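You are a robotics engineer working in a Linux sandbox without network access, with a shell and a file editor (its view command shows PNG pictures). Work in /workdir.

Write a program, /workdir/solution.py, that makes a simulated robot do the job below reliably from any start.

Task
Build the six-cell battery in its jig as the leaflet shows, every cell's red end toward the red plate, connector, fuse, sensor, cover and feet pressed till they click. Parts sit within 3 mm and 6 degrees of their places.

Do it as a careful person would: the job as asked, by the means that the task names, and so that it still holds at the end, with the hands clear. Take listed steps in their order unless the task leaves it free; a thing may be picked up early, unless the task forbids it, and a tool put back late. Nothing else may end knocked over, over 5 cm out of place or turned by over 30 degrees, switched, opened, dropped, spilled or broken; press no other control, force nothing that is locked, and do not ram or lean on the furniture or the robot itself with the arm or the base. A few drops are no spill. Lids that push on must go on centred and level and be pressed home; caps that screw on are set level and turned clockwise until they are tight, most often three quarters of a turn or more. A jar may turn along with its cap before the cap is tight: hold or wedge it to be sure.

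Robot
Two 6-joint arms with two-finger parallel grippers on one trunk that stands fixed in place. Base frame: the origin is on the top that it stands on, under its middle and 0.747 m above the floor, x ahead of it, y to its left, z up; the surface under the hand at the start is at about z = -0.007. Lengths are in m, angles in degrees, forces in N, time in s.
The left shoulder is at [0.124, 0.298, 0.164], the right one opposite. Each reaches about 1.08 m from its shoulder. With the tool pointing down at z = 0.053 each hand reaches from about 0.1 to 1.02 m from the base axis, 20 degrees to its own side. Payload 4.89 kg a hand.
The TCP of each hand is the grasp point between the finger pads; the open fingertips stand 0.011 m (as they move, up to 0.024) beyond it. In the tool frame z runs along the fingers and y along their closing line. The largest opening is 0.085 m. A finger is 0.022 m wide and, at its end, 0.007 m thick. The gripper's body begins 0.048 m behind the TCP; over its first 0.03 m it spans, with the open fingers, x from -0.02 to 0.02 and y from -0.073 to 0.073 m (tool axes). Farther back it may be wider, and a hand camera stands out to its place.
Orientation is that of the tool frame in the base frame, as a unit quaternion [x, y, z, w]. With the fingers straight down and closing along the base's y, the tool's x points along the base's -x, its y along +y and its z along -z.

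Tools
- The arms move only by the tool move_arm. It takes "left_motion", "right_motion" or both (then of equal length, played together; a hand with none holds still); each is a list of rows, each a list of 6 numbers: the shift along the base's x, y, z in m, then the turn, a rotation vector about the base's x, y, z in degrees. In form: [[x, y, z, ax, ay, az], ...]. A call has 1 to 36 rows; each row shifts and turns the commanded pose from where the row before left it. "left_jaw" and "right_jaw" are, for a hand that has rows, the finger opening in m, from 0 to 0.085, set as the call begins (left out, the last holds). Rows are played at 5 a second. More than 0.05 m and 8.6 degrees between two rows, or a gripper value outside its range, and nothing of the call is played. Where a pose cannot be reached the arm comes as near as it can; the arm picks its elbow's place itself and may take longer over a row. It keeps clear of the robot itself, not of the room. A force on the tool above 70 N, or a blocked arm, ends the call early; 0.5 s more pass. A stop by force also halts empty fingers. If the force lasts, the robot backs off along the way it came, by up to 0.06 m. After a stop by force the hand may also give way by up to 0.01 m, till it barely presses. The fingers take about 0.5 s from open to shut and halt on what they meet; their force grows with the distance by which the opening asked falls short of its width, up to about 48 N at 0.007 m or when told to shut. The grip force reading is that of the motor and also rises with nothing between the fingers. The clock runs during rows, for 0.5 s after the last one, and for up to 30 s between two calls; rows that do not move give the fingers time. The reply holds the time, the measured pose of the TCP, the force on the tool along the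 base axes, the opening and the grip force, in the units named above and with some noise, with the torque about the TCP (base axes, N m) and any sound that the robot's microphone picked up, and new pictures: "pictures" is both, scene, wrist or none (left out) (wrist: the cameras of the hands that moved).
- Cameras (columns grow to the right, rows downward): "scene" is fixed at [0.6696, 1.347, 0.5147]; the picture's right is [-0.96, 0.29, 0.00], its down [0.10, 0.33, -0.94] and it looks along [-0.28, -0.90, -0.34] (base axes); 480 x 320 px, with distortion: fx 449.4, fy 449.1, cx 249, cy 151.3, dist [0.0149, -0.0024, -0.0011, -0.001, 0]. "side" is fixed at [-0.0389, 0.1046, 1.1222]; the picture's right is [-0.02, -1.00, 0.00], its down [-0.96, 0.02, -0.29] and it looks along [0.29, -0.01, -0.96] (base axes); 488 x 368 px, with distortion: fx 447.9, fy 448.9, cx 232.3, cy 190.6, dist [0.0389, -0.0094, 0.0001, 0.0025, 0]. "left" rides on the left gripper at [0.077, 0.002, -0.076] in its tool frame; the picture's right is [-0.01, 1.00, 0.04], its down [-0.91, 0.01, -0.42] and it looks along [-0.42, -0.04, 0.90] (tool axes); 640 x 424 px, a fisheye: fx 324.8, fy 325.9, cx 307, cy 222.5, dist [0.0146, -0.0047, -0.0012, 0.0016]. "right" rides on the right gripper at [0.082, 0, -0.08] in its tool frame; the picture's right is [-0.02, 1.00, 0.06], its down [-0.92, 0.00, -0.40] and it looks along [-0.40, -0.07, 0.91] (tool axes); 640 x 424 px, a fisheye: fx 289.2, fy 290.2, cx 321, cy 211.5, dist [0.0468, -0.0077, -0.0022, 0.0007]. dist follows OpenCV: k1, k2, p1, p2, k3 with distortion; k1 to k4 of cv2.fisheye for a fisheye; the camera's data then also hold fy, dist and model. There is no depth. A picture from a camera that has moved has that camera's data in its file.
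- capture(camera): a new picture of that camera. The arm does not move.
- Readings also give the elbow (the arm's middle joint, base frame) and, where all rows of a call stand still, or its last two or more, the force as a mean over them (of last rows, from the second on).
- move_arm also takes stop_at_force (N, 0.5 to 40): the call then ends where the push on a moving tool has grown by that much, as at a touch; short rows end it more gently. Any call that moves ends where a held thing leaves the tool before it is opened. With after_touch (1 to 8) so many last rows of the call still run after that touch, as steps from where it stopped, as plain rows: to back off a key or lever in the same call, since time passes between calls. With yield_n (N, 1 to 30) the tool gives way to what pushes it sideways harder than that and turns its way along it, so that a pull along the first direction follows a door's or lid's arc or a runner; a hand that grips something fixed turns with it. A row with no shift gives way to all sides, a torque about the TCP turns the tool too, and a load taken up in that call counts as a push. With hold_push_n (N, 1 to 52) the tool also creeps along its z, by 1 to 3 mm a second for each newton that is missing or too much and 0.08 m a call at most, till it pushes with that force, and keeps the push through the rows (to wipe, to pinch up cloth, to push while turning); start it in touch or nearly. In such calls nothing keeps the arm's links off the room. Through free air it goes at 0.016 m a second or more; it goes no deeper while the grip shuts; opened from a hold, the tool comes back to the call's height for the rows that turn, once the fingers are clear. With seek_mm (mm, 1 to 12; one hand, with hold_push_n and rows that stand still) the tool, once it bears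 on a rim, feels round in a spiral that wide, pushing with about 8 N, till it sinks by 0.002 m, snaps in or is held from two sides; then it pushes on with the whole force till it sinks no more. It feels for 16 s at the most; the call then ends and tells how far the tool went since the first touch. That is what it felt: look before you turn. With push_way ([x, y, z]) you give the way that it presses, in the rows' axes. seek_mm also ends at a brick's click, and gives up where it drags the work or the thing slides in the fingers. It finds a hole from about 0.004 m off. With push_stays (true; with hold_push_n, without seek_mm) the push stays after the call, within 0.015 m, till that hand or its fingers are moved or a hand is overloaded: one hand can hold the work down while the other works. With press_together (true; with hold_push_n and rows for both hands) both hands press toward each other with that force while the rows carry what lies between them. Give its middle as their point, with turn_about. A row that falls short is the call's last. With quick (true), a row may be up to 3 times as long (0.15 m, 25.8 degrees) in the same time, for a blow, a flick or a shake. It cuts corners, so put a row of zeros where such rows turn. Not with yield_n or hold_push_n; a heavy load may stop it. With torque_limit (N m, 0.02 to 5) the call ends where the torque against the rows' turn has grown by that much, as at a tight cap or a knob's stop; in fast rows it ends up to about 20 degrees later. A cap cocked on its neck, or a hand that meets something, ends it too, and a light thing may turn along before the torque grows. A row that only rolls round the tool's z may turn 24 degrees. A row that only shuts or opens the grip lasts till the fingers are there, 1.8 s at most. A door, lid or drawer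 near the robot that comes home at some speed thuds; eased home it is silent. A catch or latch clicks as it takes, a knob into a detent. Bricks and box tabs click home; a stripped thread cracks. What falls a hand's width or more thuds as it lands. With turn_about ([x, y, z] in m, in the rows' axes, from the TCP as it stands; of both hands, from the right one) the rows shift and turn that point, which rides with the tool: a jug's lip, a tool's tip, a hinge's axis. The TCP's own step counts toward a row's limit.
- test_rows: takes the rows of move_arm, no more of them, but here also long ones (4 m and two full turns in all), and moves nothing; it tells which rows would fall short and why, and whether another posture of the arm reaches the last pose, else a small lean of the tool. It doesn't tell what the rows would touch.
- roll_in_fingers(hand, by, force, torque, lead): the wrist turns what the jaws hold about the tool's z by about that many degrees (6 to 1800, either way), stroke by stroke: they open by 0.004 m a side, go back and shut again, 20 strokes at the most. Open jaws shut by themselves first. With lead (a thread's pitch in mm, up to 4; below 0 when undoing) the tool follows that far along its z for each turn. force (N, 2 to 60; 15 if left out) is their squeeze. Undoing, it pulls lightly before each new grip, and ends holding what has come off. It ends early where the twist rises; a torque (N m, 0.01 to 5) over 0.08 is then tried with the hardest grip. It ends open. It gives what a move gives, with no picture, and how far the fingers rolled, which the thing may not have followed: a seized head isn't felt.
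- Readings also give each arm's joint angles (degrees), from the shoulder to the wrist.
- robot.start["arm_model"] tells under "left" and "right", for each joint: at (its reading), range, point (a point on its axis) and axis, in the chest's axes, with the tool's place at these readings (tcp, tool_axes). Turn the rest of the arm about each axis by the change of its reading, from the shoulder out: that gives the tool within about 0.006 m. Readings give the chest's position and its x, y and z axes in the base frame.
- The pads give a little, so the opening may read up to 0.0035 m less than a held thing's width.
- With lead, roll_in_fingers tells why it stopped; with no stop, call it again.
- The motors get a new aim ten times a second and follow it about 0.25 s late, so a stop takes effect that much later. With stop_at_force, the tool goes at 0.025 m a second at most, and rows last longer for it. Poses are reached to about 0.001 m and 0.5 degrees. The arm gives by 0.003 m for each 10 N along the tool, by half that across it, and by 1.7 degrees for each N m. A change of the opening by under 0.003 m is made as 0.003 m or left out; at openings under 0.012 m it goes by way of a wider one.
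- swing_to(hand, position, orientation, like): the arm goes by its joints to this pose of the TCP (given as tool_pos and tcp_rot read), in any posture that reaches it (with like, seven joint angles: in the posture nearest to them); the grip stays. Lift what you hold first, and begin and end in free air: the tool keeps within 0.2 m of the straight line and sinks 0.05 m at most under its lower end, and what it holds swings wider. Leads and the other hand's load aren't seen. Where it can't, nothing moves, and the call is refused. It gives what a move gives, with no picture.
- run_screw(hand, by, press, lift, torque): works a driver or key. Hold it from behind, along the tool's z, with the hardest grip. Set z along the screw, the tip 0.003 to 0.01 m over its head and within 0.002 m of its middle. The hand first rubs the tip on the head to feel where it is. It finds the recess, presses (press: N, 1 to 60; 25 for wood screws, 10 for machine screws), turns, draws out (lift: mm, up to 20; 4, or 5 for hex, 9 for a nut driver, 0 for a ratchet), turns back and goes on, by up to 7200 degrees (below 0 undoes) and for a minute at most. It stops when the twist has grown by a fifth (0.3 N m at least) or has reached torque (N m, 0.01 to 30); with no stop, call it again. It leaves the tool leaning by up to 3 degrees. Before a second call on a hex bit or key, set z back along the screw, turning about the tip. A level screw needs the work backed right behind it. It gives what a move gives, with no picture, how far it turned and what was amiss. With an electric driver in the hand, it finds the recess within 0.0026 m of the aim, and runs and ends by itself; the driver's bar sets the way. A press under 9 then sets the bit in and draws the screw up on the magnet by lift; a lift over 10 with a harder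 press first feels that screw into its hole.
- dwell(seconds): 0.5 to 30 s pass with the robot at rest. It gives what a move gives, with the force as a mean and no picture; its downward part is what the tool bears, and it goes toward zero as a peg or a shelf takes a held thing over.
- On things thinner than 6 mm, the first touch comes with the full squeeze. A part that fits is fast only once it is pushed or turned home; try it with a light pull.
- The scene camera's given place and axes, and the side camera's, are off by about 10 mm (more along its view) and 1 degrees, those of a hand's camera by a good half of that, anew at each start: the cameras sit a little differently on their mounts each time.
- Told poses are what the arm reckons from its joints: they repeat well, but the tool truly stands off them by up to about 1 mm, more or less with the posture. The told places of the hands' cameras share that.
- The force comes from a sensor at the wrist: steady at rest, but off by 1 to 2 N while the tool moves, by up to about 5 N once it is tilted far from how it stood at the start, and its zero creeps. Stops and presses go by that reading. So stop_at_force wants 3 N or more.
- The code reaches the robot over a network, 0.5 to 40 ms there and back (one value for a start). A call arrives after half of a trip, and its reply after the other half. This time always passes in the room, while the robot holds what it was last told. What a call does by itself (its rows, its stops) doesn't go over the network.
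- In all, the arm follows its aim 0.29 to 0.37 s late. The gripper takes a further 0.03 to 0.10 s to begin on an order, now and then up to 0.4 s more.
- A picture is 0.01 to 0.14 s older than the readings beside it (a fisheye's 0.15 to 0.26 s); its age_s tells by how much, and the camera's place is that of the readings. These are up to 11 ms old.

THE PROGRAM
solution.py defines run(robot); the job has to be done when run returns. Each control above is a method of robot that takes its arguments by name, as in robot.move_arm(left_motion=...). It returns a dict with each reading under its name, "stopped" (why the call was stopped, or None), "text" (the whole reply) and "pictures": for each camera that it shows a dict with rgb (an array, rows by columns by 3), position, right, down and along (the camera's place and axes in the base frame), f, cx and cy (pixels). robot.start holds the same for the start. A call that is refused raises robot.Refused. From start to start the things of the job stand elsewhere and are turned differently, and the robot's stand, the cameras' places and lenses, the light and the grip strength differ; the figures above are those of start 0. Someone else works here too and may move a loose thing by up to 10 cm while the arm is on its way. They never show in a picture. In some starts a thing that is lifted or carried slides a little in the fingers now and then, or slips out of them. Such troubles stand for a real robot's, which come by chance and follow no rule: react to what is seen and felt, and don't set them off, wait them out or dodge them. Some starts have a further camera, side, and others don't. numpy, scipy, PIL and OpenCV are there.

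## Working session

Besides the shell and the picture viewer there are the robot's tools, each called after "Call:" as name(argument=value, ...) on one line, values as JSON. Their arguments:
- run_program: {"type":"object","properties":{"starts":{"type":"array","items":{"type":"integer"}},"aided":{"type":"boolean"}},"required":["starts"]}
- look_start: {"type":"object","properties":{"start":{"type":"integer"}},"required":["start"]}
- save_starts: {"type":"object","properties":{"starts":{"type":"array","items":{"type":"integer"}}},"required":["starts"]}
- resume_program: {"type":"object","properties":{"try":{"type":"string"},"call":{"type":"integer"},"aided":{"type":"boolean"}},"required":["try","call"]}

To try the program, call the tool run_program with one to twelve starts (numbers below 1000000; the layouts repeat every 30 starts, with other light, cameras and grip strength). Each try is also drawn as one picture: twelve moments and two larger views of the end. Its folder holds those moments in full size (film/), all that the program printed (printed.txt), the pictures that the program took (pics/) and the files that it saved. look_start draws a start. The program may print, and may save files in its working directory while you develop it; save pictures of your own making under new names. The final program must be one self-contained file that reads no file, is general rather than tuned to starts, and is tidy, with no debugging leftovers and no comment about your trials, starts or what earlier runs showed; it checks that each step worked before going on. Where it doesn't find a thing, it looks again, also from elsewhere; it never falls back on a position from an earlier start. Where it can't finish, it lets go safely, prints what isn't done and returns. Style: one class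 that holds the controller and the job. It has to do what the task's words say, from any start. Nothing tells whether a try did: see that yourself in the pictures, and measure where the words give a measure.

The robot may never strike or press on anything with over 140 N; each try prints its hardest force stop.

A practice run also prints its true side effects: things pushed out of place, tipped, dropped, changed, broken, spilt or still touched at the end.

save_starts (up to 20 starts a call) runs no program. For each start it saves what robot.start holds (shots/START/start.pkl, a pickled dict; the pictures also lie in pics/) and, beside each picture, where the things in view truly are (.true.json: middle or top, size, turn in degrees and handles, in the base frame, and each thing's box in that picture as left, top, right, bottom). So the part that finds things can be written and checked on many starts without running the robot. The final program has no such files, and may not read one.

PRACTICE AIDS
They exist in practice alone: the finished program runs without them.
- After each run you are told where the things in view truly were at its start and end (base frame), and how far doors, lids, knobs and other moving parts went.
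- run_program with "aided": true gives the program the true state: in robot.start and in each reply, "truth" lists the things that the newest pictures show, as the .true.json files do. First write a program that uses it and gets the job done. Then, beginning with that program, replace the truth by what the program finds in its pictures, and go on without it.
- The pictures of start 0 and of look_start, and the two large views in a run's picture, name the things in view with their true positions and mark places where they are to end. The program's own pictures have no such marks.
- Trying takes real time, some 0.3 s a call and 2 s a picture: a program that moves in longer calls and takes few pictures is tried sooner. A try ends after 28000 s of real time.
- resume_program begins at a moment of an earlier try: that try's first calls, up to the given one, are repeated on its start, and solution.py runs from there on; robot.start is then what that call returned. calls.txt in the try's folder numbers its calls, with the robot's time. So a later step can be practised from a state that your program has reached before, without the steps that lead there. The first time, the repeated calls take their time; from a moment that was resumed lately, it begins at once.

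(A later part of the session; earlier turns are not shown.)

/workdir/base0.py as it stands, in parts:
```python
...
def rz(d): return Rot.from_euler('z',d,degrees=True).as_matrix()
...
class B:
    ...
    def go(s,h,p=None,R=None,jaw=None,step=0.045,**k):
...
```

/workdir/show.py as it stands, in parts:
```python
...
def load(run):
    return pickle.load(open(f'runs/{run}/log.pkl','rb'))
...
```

View /workdir/v/a.png

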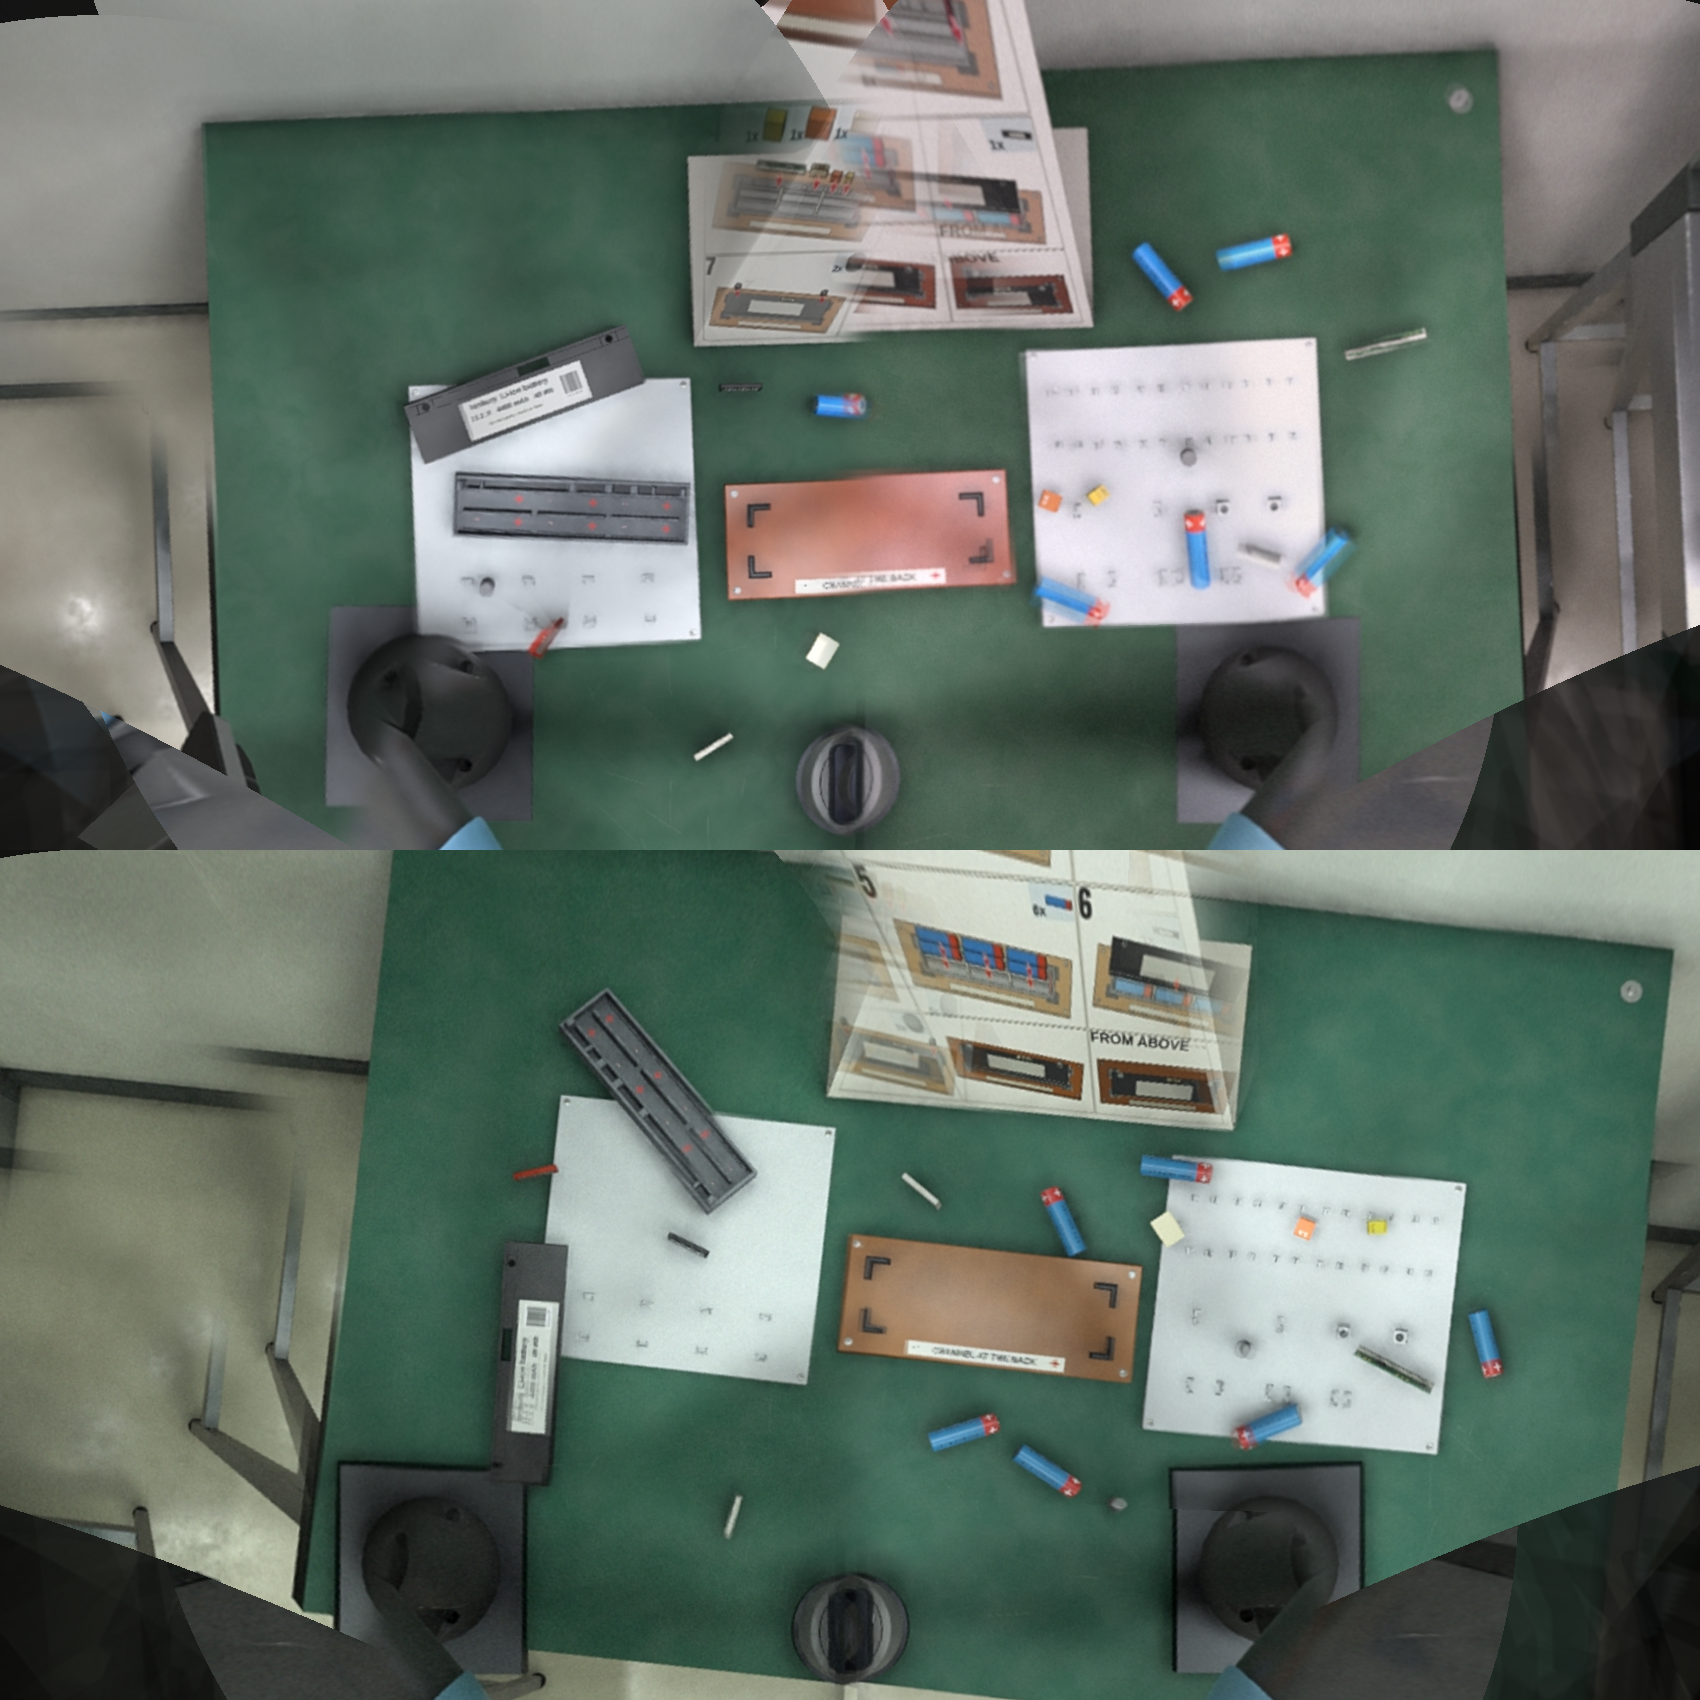

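```bash
cd /workdir; mkdir -p src; cat > src/a_kin.py <<'E'
"""Builds the six-cell battery in its jig with a two-armed robot.

The hand cameras are calibrated on the jig, the bench is surveyed, and every
part is located by fitting its edge model to close pictures.  Parts that can't
go straight to their seats are first moved, turned or stood up on a free spot.
Lengths are in metres and angles in degrees; part drawings are in millimetres.
"""
import itertools
from types import SimpleNamespace as Record

import cv2
import numpy as np
from scipy import ndimage
from scipy.optimize import least_squares
from scipy.spatial.transform import Rotation

# ---------------------------------------------------------------- geometry

MM = 0.001
EX, EY, EZ = np.eye(3)
DOWN = np.diag([-1.0, 1.0, -1.0])
CORNERS = np.array(list(itertools.product((-1.0, 1.0), repeat=3)))


def turn(axis, degrees=1.0):
    return Rotation.from_rotvec(np.radians(degrees) * np.asarray(axis, float)).as_matrix()


def turn_between(first, second):
    """The rotation vector, in degrees, that takes one pose's axes to another's."""
    return Rotation.from_matrix(second[:3, :3] @ first[:3, :3].T).as_rotvec(degrees=True)


def pose(place=(0, 0, 0), axes=np.eye(3)):
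    result = np.eye(4)
    result[:3, :3], result[:3, 3] = axes, place
    return result


def inverse(frame):
    return pose(-frame[:3, :3].T @ frame[:3, 3], frame[:3, :3].T)


def shifted(frame, shift):
    return pose(frame[:3, 3] + shift, frame[:3, :3])


def nudged(frame, step):
    """The pose shifted by step[:3] mm and turned about its origin by step[3:] degrees."""
    return pose(frame[:3, 3] + step[:3] * MM, turn(step[3:6]) @ frame[:3, :3])


def placed(frame, points):
    return np.asarray(points) @ frame[:3, :3].T + frame[:3, 3]


def unit(vector):
    return vector / (np.linalg.norm(vector, axis=-1, keepdims=True) + 1e-12)


def dot(first, second):
    return (first * second).sum(-1)


def heading(vector):
    return np.degrees(np.arctan2(vector[..., 1], vector[..., 0]))


def wrapped(degrees):
    return (degrees + 180) % 360 - 180


def segment_gap(a0, a1, b0, b1):
    """The distance between segments a and b."""
    u, v, w = a1 - a0, b1 - b0, a0 - b0
    uu, uv, vv, uw, vw = dot(u, u) + 1e-12, dot(u, v), dot(v, v) + 1e-12, dot(u, w), dot(v, w)
    s = np.clip((uv * vw - vv * uw) / (uu * vv - uv * uv + 1e-15), 0, 1)
    t = np.clip((uv * s + vw) / vv, 0, 1)
    s = np.clip((uv * t - uw) / uu, 0, 1)
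    return np.linalg.norm(w + u * s[..., None] - v * t[..., None], axis=-1)


def box_gap(points, frame, half):
    """The signed distance of points from a box."""
    excess = np.abs((points - frame[:3, 3]) @ frame[:3, :3]) - half
    return np.linalg.norm(np.maximum(excess, 0), axis=-1) + np.minimum(excess.max(-1), 0)


# ---------------------------------------------------------------- the arms

SIDE = {"left": 1.0, "right": -1.0}
OTHER = {"left": "right", "right": "left"}
BASE = {hand: np.array([0.06, 0.42 * side, 0.1638]) for hand, side in SIDE.items()}
UPPER_ARM, FOREARM, WRIST_OFFSET, WRIST_LINK, TOOL_LENGTH = 0.425, 0.392, 0.134, 0.1, 0.242
JOINT_LOW = np.array([-165, -90, 14, -60, 22, -171])
JOINT_HIGH = np.array([165, 108, 161, 268, 158, 171])
LINK_RADII = np.array([0.06, 0.06, 0.05, 0.055, 0.038, 0.04, 0.04, 0.042, 0.022, 0.02, 0.011, 0.011])
WIDEST = 0.085
PAD_WIDTH, PAD_THICKNESS, PAD_LENGTH = 0.022, 0.0075, 0.0375


def tip_reach(opening):
    """How far the fingertips stand beyond the TCP."""
    return np.interp(opening, (0, 0.008, 0.018, 0.026, 0.035, 0.045, 0.055, 0.063, 0.07, 0.078, 0.0853),
                     (0.0241, 0.0243, 0.0242, 0.0238, 0.023, 0.0217, 0.0198, 0.0179, 0.0159, 0.0132, 0.0104))


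def arm_state(hand, tools, opening=WIDEST):
    """Joint angles and link segments of an arm, elbow up, for a stack of tool poses."""
    tools = np.asarray(tools).reshape(-1, 4, 4)
    side, base = SIDE[hand], BASE[hand]
    x, y, z, tcp = (tools[:, :3, k] for k in range(4))
    wrist3 = tcp - TOOL_LENGTH * z
    radius = np.maximum(np.linalg.norm((wrist3 - base)[:, :2], axis=1), WRIST_OFFSET)
    pan = np.radians(heading(wrist3 - base)) + side * np.arcsin(WRIST_OFFSET / radius)
    ahead = np.stack([np.cos(pan), np.sin(pan), 0 * pan], 1)
    inward = side * np.cross(ahead, EZ)
    pitch = np.arctan2(-dot(z, ahead), -z[:, 2])
    link = ahead * np.cos(pitch)[:, None] - EZ * np.sin(pitch)[:, None]
    wrist2 = wrist3 - WRIST_LINK * link
    out, up = dot(wrist2 - base, ahead), (wrist2 - base)[:, 2]
    bend = np.arccos(np.clip((out ** 2 + up ** 2 - UPPER_ARM ** 2 - FOREARM ** 2) / (2 * UPPER_ARM * FOREARM), -1, 1))
    lift = np.arctan2(out, up) - np.arctan2(FOREARM * np.sin(bend), UPPER_ARM + FOREARM * np.cos(bend))
    swing = np.arccos(np.clip(dot(z, inward), -1, 1))
    roll = np.arctan2(side * dot(np.cross(link, x), z), -dot(link, x))
    joints = np.degrees(np.stack([-side * pan, lift, bend, lift + bend - pitch, swing, roll], 1))
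    root = np.broadcast_to(base, tcp.shape)
    elbow = root + UPPER_ARM * (ahead * np.sin(lift)[:, None] + EZ * np.cos(lift)[:, None])
    spread = (opening / 2 + 0.002) * y
    knuckles = (0.042 + 0.12 * opening) * y
    tip = tcp + (tip_reach(opening) - 0.008) * z
    links = [(root - 0.16 * EZ, root + 0.02 * EZ),
             (root + 0.038 * inward, root + 0.158 * inward),
             (root + 0.138 * inward, elbow + 0.138 * inward),
             (elbow + 0.027 * inward, elbow + 0.147 * inward),
             (elbow + 0.007 * inward, wrist2 - 0.127 * inward),
             (wrist2 - 0.147 * inward, wrist2 - 0.007 * inward),
             (wrist2 - 0.02 * link, wrist3),
             (wrist3 - 0.02 * z, tcp - 0.09 * z),
             (tcp - 0.05 * z - knuckles, tcp - 0.05 * z + knuckles),
             (tcp - 0.1 * z + 0.04 * x, tcp - 0.09 * z + 0.085 * x),
             (tcp - 0.03 * z + spread, tip + spread),
             (tcp - 0.03 * z - spread, tip - spread)]
    return joints, np.array(links).transpose(2, 0, 1, 3)


def link_gaps(links, radii, others, other_radii):
    """The gaps between each of a stack of arms' links and each of some other links."""
    gaps = segment_gap(links[:, :, None, 0], links[:, :, None, 1], others[:, None, :, 0], others[:, None, :, 1])
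    return gaps - radii[:, None] - other_radii
E
cat src/a_kin.py base0.py > solution.py; cat >> solution.py <<'E'
def run(robot):
    b=B(robot); log=[]
    rng=np.random.default_rng(int(robot.start['left_tool_pos'][0]*1e4))
    def T(h): return pose(b.p[h],b.R[h])
    for h in SIDE: print(arm_state(h,T(h))[0].round(1),robot.start[h+'_joint angles'])
    h='right' if rng.random()<.5 else 'left'; o=OTHER[h]
    b.go(h,[0.4,SIDE[h]*.3,0.25])
    for pan in (0,45,90):
        b.go(o,BASE[o]+rz(SIDE[o]*pan)@[.34,0,.12],rz(SIDE[o]*pan)@DOWN)
        n=0
        while n<350:
            k=rng.integers(4)
            c=[BASE[h][:2],BASE[h][:2],np.zeros(2),BASE[o][:2]][k]
            a=rng.uniform(-120,120); r=rng.uniform(.1,.28) if k!=2 else rng.uniform(.05,.2)
            p=np.r_[c,0]+rz(a)@[r,0,rng.uniform(.02,.1) if k!=2 else rng.uniform(.02,.3)**2/.3+.02]
            R=turn(rz(rng.uniform(0,360))@EX,rng.uniform(0,55))@rz(rng.uniform(0,360))@DOWN
            G=pose(p,R); J,Lk=arm_state(h,G)
            if (J<JOINT_LOW-3).any() or (J>JOINT_HIGH+3).any(): continue
            g=min(link_gaps(Lk[:,5:],LINK_RADII[5:],Lk[:,:3],LINK_RADII[:3]).min(),link_gaps(Lk[:,3:],LINK_RADII[3:],arm_state(o,T(o))[1],LINK_RADII).min())
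            if g<-.02 or (k!=2 and g>.07): continue
            pre=shifted(G,rz(a)@[.12,0,0] if k!=3 else [.06,SIDE[h]*.1,0.])
            J0=arm_state(h,T(h))[0][0]; J1=arm_state(h,pre)[0][0]
            if abs(J1[5]-J[0,5])>90: continue
            yaw=SIDE[h]*((J1[5]-J0[5])-(J1[0]-J0[0]))
            mid=pose(b.p[h]*.5+pre[:3,3]*.5+[.08,0,.05],rz(yaw/2)@b.R[h])
            rows=[np.r_[mid[:3,3]-b.p[h],0,0,yaw/2],np.r_[pre[:3,3]-mid[:3,3],turn_between(mid,pre)],np.r_[p-pre[:3,3],0,0,0]]
            r=robot.test_rows(**{h+'_motion':np.array(rows).tolist()})
            log.append((h,k,G,pre,T(o),r['text'])); n+=1
    pickle.dump(log,open('log.pkl','wb'))
E
```

```text
(no output)
```

Call:
run_program(starts=[2,3,4])

```text
start 2: the program ran to its end; ended at 40 s after 1054 calls; force stops 0; side effects: none; picture: runs/008_start2/film.png
truly, at the start (base frame, m): battery shell middle [0.432, 0.364, 0.009], turned 52.0 degrees; minus plate middle [0.184, 0.235, 0.002], turned 50.0 degrees; link plate middle [0.34, 0.394, 0.008], turned -145.0 degrees; link plate middle [0.222, 0.158, 0.002], turned 167.0 degrees; plus plate middle [0.249, 0.42, 0.002], turned -36.0 degrees; battery cell middle [0.21, -0.053, 0.002], turned 78.0 degrees; battery cell middle [0.278, -0.09, 0.002], turned -162.0 degrees; battery cell middle [0.435, 0.112, 0.002], turned 135.0 degrees; battery cell middle [0.466, -0.427, 0.002], turned -145.0 degrees; battery cell middle [0.257, -0.369, 0.008], turned -68.0 degrees; battery cell middle [0.385, -0.467, 0.002], turned -115.0 degrees; protection board middle [0.438, -0.028, 0.002], turned 106.0 degrees; battery connector middle [0.297, -0.178, 0.003], turned -2.0 degrees; thermal fuse middle [0.11, -0.108,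 -0.003], turned -49.0 degrees; heat sensor middle [0.207, -0.456, -0.003], turned -102.0 degrees; battery cover middle [0.318, 0.543, 0.003], turned 170.0 degrees
truly, at the end (base frame, m): battery shell middle [0.432, 0.364, 0.009], turned 52.0 degrees; minus plate middle [0.184, 0.235, 0.002], turned 50.0 degrees; link plate middle [0.34, 0.394, 0.008], turned -145.0 degrees; link plate middle [0.222, 0.158, 0.002], turned 167.0 degrees; plus plate middle [0.249, 0.42, 0.002], turned -36.0 degrees; battery cell middle [0.21, -0.053, 0.002], turned 78.0 degrees; battery cell middle [0.278, -0.09, 0.002], turned -162.0 degrees; battery cell middle [0.435, 0.112, 0.002], turned 135.0 degrees; battery cell middle [0.466, -0.427, 0.002], turned -145.0 degrees; battery cell middle [0.257, -0.369, 0.008], turned -68.0 degrees; battery cell middle [0.385, -0.467, 0.002], turned -115.0 degrees; protection board middle [0.438, -0.028, 0.002], turned 106.0 degrees; battery connector middle [0.297, -0.178, 0.003], turned -2.0 degrees; thermal fuse middle [0.11, -0.108, -0.003], turned -49.0 degrees; heat sensor middle [0.207, -0.456, -0.003], turned -102.0 degrees; battery cover middle [0.318, 0.543, 0.003], turned 170.0 degrees
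[[  6.9  12.   88.1 100.1  90.    6.8]] [7.0, 12.0, 0.0, 88.1, 100.2, 90.0, 6.9]
[[ 7.1  9.2 85.7 94.9 90.1  7.1]] [7.1, 9.2, 0.0, 85.7, 94.9, 90.1, 7.1]

start 3: the program ran to its end; ended at 49 s after 1054 calls; force stops 0; side effects: none; picture: runs/008_start3/film.png
truly, at the start (base frame, m): battery shell middle [0.402, 0.31, 0.011], turned 72.0 degrees; minus plate middle [0.439, 0.03, 0.004], turned -114.0 degrees; link plate middle [0.293, 0.316, 0.01], turned 75.0 degrees; link plate middle [0.306, 0.161, 0.01], turned 89.0 degrees; plus plate middle [0.219, 0.374, 0.004], turned -66.0 degrees; battery cell middle [0.171, 0.05, 0.004], turned -131.0 degrees; battery cell middle [0.234, -0.163, 0.004], turned -176.0 degrees; battery cell middle [0.373, -0.071, 0.004], turned -60.0 degrees; battery cell middle [0.48, -0.4, 0.004], turned 169.0 degrees; battery cell middle [0.352, -0.546, 0.004], turned -15.0 degrees; battery cell middle [0.086, -0.175, 0.004], turned 97.0 degrees; protection board middle [0.294, -0.386, 0.01], turned -29.0 degrees; battery connector middle [0.349, -0.189, 0.0], turned 65.0 degrees; thermal fuse middle [0.079, -0.009, 0.0], turned 120.0 degrees; heat sensor middle [0.361, -0.302, 0.004], turned -103.0 degrees; battery cover middle [0.483, 0.186, 0.006], turned -112.0 degrees
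truly, at the end (base frame, m): battery shell middle [0.402, 0.31, 0.011], turned 72.0 degrees; minus plate middle [0.439, 0.03, 0.004], turned -114.0 degrees; link plate middle [0.293, 0.316, 0.01], turned 75.0 degrees; link plate middle [0.306, 0.161, 0.01], turned 89.0 degrees; plus plate middle [0.219, 0.374, 0.004], turned -66.0 degrees; battery cell middle [0.171, 0.05, 0.004], turned -131.0 degrees; battery cell middle [0.234, -0.163, 0.004], turned -176.0 degrees; battery cell middle [0.373, -0.071, 0.004], turned -60.0 degrees; battery cell middle [0.48, -0.4, 0.004], turned 169.0 degrees; battery cell middle [0.352, -0.546, 0.004], turned -15.0 degrees; battery cell middle [0.086, -0.175, 0.004], turned 97.0 degrees; protection board middle [0.294, -0.386, 0.01], turned -29.0 degrees; battery connector middle [0.349, -0.189, 0.0], turned 65.0 degrees; thermal fuse middle [0.079, -0.009, 0.0], turned 120.0 degrees; heat sensor middle [0.361, -0.302, 0.004], turned -103.0 degrees; battery cover middle [0.483, 0.186, 0.006], turned -112.0 degrees
[[17.2  8.3 89.1 97.4 90.  17.2]] [17.2, 8.3, 0.0, 89.1, 97.5, 90.0, 17.2]
[[-12.   -5.2 108.7 103.6  90.  -12. ]] [-12.0, -5.2, 0.0, 108.8, 103.6, 90.0, -11.9]

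start 4: the program ran to its end; ended at 11 s after 1054 calls; force stops 0; side effects: none; picture: runs/008_start4/film.png
truly, at the start (base frame, m): battery shell middle [0.483, 0.231, 0.014], turned 71.0 degrees; minus plate middle [0.44, -0.064, 0.007], turned -168.0 degrees; link plate middle [0.125, 0.143, 0.007], turned -149.0 degrees; link plate middle [0.282, 0.023, 0.013], turned -53.0 degrees; plus plate middle [0.124, 0.184, 0.007], turned -88.0 degrees; battery cell middle [0.257, -0.155, 0.008], turned 107.0 degrees; battery cell middle [0.144, -0.372, 0.008], turned 117.0 degrees; battery cell middle [0.442, -0.139, 0.008], turned -170.0 degrees; battery cell middle [0.442, -0.23, 0.008], turned -106.0 degrees; battery cell middle [0.404, -0.425, 0.014], turned 92.0 degrees; battery cell middle [0.271, -0.426, 0.014], turned -141.0 degrees; protection board middle [0.412, -0.592, 0.008], turned 112.0 degrees; battery connector middle [0.18, -0.076, 0.002], turned -2.0 degrees; thermal fuse middle [0.385, -0.538, 0.008], turned 146.0 degrees; heat sensor middle [0.391, -0.588, 0.008], turned 6.0 degrees; battery cover middle [0.371, 0.173, 0.01], turned 76.0 degrees
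truly, at the end (base frame, m): battery shell middle [0.483, 0.231, 0.014], turned 71.0 degrees; minus plate middle [0.44, -0.064, 0.007], turned -168.0 degrees; link plate middle [0.125, 0.143, 0.007], turned -149.0 degrees; link plate middle [0.282, 0.023, 0.013], turned -53.0 degrees; plus plate middle [0.124, 0.184, 0.007], turned -88.0 degrees; battery cell middle [0.257, -0.155, 0.008], turned 107.0 degrees; battery cell middle [0.144, -0.372, 0.008], turned 117.0 degrees; battery cell middle [0.442, -0.139, 0.008], turned -170.0 degrees; battery cell middle [0.442, -0.23, 0.008], turned -106.0 degrees; battery cell middle [0.404, -0.425, 0.014], turned 92.0 degrees; battery cell middle [0.271, -0.426, 0.014], turned -141.0 degrees; protection board middle [0.412, -0.592, 0.008], turned 112.0 degrees; battery connector middle [0.18, -0.076, 0.002], turned -2.0 degrees; thermal fuse middle [0.385, -0.538, 0.008], turned 146.0 degrees; heat sensor middle [0.391, -0.588, 0.008], turned 6.0 degrees; battery cover middle [0.371, 0.173, 0.01], turned 76.0 degrees
[[22.1 13.4 81.7 95.2 90.  22.2]] [22.0, 13.5, 0.0, 81.7, 95.2, 90.0, 22.1]
[[-12.6 -11.7 104.1  92.4  89.9 -12.6]] [-12.6, -11.7, 0.0, 104.1, 92.4, 89.9, -12.6]
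```

```bash
cd /workdir; cat > orc.py <<'E'
exec(open('src/a_kin.py').read())
import pickle,glob,re,collections
np.set_printoptions(precision=3,suppress=True,linewidth=170)
D=[]
for f in glob.glob('runs/008_*/log.pkl'): D+=pickle.load(open(f,'rb'))
def lab(t):
    m=re.search(r'short: row ([\d, ]+) \(row \d+: ([^;]*)',t)
    return ('ok','') if not m else (m.group(1),m.group(2)[-18:])
if __name__=='__main__':
  print([d[5] for d in D if lab(d[5])[0]=='ok'][:1])
  print(collections.Counter((d[1],)+lab(d[5]) for d in D).most_common(30))
  for ks in ((0,1),(3,)):
    H=collections.defaultdict(lambda:[[],[]])
    for h,k,G,pre,O,t in D:
        l=lab(t)
        if k not in ks or l[0] not in('ok','3') or 'shoulder' in l[1]: continue
        J,L=arm_state(h,G)
        g=link_gaps(L[:,5:],LINK_RADII[5:],L[:,:3],LINK_RADII[:3])[0] if k<2 else link_gaps(L[:,3:],LINK_RADII[3:],arm_state(OTHER[h],O)[1],LINK_RADII)[0]
        i,j=np.unravel_index(g.argmin(),g.shape); H[(int(i+(5 if k<2 else 3)),int(j))][l[0]=='ok'].append(g.min())
    for key,(bad,ok) in sorted(H.items()): print(ks,key,'bad',len(bad),np.sort(bad)[-4:],'ok',len(ok),np.sort(ok)[:4])
E
python3 orc.py
```

```text
['every row is in reach']
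[((np.int64(2), 'ok', ''), 668), ((np.int64(2), '2, 3', "t the robot's body"), 367), ((np.int64(1), '3', "t the robot's body"), 278), ((np.int64(2), '3', "t the robot's body"), 274), ((np.int64(0), 'ok', ''), 265), ((np.int64(1), 'ok', ''), 252), ((np.int64(2), '2, 3', 'meet the other arm'), 238), ((np.int64(0), '3', "t the robot's body"), 234), ((np.int64(3), '3', 'meet the other arm'), 146), ((np.int64(3), 'ok', ''), 142), ((np.int64(0), '2, 3', "t the robot's body"), 40), ((np.int64(3), '3', "t the robot's body"), 35), ((np.int64(3), '2, 3', "t the robot's body"), 34), ((np.int64(2), '2', 'meet the other arm'), 32), ((np.int64(1), '2, 3', "t the robot's body"), 28), ((np.int64(2), '2', "t the robot's body"), 22), ((np.int64(3), '2, 3', 'meet the other arm'), 21), ((np.int64(2), '2, 3', ' from this posture'), 14), ((np.int64(2), '3', 'meet the other arm'), 13), ((np.int64(1), '2', "t the robot's body"), 12), ((np.int64(0), '2', "t the robot's body"), 7), ((np.int64(2), '2', ' from this posture'), 6), ((np.int64(0), '1, 2, 3', "t the robot's body"), 5), ((np.int64(3), '2', 's at the shoulder)'), 4), ((np.int64(2), '2', 's at the shoulder)'), 3), ((np.int64(2), '2, 3', 's at the shoulder)'), 3), ((np.int64(1), '2, 3', 's at the shoulder)'), 2), ((np.int64(0), '2, 3', 's at the shoulder)'), 1), ((np.int64(1), '1, 2, 3', "t the robot's body"), 1), ((np.int64(3), '2', "t the robot's body"), 1)]
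(0, 1) (5, 0) bad 69 [0.031 0.032 0.033 0.034] ok 7 [0.036 0.038 0.039 0.04 ]
(0, 1) (6, 1) bad 1 [0.011] ok 0 []
(0, 1) (6, 2) bad 106 [0.032 0.032 0.033 0.033] ok 195 [0.028 0.028 0.028 0.03 ]
(0, 1) (7, 1) bad 31 [0.016 0.017 0.019 0.023] ok 6 [0.039 0.048 0.048 0.049]
(0, 1) (8, 0) bad 5 [-0.011  0.008  0.009  0.021] ok 3 [0.036 0.05  0.056]
(0, 1) (8, 1) bad 169 [0.027 0.028 0.028 0.029] ok 135 [0.011 0.015 0.015 0.018]
(0, 1) (9, 0) bad 4 [-0.005  0.004  0.01   0.02 ] ok 0 []
(0, 1) (9, 1) bad 89 [0.023 0.025 0.027 0.029] ok 110 [0.002 0.004 0.006 0.008]
(0, 1) (10, 0) bad 16 [0.024 0.025 0.035 0.042] ok 13 [0.023 0.031 0.032 0.036]
(0, 1) (10, 1) bad 4 [-0.01  -0.005  0.024  0.025] ok 4 [0.041 0.061 0.061 0.069]
(0, 1) (11, 0) bad 15 [0.032 0.032 0.035 0.038] ok 34 [0.024 0.029 0.029 0.03 ]
(0, 1) (11, 1) bad 3 [0.004 0.007 0.026] ok 10 [0.027 0.036 0.049 0.051]
(3,) (5, 0) bad 1 [0.015] ok 0 []
(3,) (5, 2) bad 6 [-0.007 -0.005 -0.001  0.016] ok 4 [0.016 0.018 0.027 0.057]
(3,) (5, 8) bad 0 [] ok 1 [0.028]
(3,) (6, 1) bad 6 [0.006 0.017 0.024 0.031] ok 6 [0.019 0.034 0.034 0.036]
(3,) (6, 2) bad 8 [0.005 0.007 0.021 0.027] ok 1 [0.036]
(3,) (6, 10) bad 0 [] ok 1 [0.04]
(3,) (7, 0) bad 9 [0.    0.    0.018 0.038] ok 8 [0.029 0.033 0.033 0.054]
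(3,) (7, 1) bad 29 [0.009 0.011 0.013 0.037] ok 9 [0.011 0.033 0.039 0.041]
(3,) (7, 2) bad 27 [0.014 0.014 0.024 0.026] ok 33 [0.005 0.008 0.011 0.014]
(3,) (7, 9) bad 4 [-0.006 -0.006  0.004  0.008] ok 8 [0.011 0.012 0.015 0.016]
(3,) (7, 10) bad 1 [-0.007] ok 6 [0.011 0.026 0.029 0.03 ]
(3,) (8, 0) bad 12 [0.015 0.018 0.019 0.033] ok 12 [0.015 0.032 0.047 0.047]
(3,) (8, 1) bad 40 [0.02  0.034 0.059 0.067] ok 19 [0.013 0.017 0.019 0.021]
(3,) (9, 0) bad 10 [0.011 0.012 0.043 0.06 ] ok 10 [0.01  0.015 0.023 0.033]
(3,) (9, 1) bad 19 [0.011 0.011 0.016 0.018] ok 13 [-0.     0.016  0.019  0.02 ]
(3,) (9, 2) bad 1 [-0.016] ok 1 [0.058]
(3,) (10, 0) bad 3 [-0.004  0.007  0.038] ok 4 [0.041 0.05  0.051 0.067]
(3,) (10, 1) bad 0 [] ok 2 [0.052 0.058]
(3,) (11, 0) bad 5 [-0.008  0.004  0.01   0.017] ok 4 [0.049 0.06  0.065 0.065]
```

```bash
cd /workdir
cat > orc2.py <<'E'
from orc import *
from scipy.optimize import minimize
S=[(h,k,G,O,lab(t)) for h,k,G,pre,O,t in D if lab(t)[0] in('ok','3') and 'shoulder' not in lab(t)[1] and 'posture' not in lab(t)[1]]
y=np.array([1 if s[4][0]=='ok' else -1 for s in S]); K=np.array([s[1] for s in S])
L=np.concatenate([arm_state(s[0],s[2])[1] for s in S]); LO=np.concatenate([arm_state(OTHER[s[0]],s[3])[1] for s in S])
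G=np.array([s[2] for s in S])
def gaps(x):
    r=x[:12].copy(); r[11]=r[10]; L2=L.copy()
    L2[:,9,1]=G[:,:3,3]+G[:,:3,0]*x[12]+G[:,:3,2]*x[13]
    L2[:,8,0]=G[:,:3,3]+G[:,:3,1]*x[14]+G[:,:3,2]*x[15]; L2[:,8,1]=G[:,:3,3]-G[:,:3,1]*x[14]+G[:,:3,2]*x[15]
    post=np.array([[[[0,0,-.05],[0,0,x[16]]],[[x[17],0,x[18]],[x[19],0,x[20]]],[[x[19],0,x[20]],[x[21],0,.8]]]])
    return np.stack([link_gaps(L2[:,5:],r[5:],L2[:,:3],r[:3]).min((1,2)),link_gaps(L2[:,3:],r[3:],LO,r).min((1,2)),link_gaps(L2[:,3:],r[3:],post,x[22:25]).min((1,2))],1)-.025
x0=np.r_[LINK_RADII,.085,-.09,.052,-.05,.03,.04,.09,-.03,.09,-.1,.05,.02,.02]
f=lambda x:np.logaddexp(0,-y*gaps(x).min(1)/.003).clip(0,6).sum()+(((x-x0)/.02)**2).sum()
x=minimize(lambda z:f(x0+z*.01),0*x0,method='L-BFGS-B',options=dict(maxiter=60,eps=1e-3)).x*.01+x0
print(x[:12],x[12:16],x[16:]); g=gaps(x); m=g.min(1)
for j in range(3):
    s=g.argmin(1)==j; print(j,s.sum(),'bad',np.sort(m[s&(y<0)])[-14:],'ok',np.sort(m[s&(y>0)])[:8])
for i in np.where((y<0)&(m>.012))[0][:20]: print(S[i][0],G[i,:3,3],G[i,:3,2],g[i],L[i,8:12,:,2].min(1))
E
time python3 orc2.py
```

```text
[0.071 0.063 0.041 0.06  0.035 0.041 0.036 0.038 0.014 0.007 0.006 0.011] [ 0.08  -0.1    0.057 -0.057] [ 0.034  0.007  0.094 -0.     0.094 -0.158  0.031  0.005 -0.002]
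0 1054 bad [0.002 0.002 0.003 0.003 0.003 0.004 0.004 0.004 0.006 0.007 0.007 0.007 0.008 0.011] ok [-0.013 -0.01  -0.008 -0.007 -0.007 -0.006 -0.005 -0.005]
1 396 bad [0.002 0.003 0.003 0.004 0.006 0.006 0.007 0.007 0.007 0.008 0.008 0.015 0.021 0.035] ok [-0.016 -0.013 -0.013 -0.012 -0.008 -0.007 -0.006 -0.005]
2 857 bad [0.002 0.002 0.002 0.002 0.003 0.004 0.004 0.005 0.005 0.006 0.008 0.008 0.01  0.01 ] ok [-0.007 -0.006 -0.005 -0.004 -0.004 -0.004 -0.003 -0.003]
left [ 0.332 -0.362  0.084] [ 0.214 -0.287 -0.934] [0.278 0.015 0.088] [0.113 0.164 0.066 0.098]
left [0.146 0.018 0.224] [-0.208  0.602 -0.771] [0.272 0.021 0.105] [0.247 0.247 0.237 0.209]
left [ 0.135 -0.105  0.148] [ 0.014  0.026 -1.   ] [0.25  0.035 0.09 ] [0.197 0.235 0.145 0.145]
real	1m31.793s
user	1m27.757s
sys	0m9.548s
```

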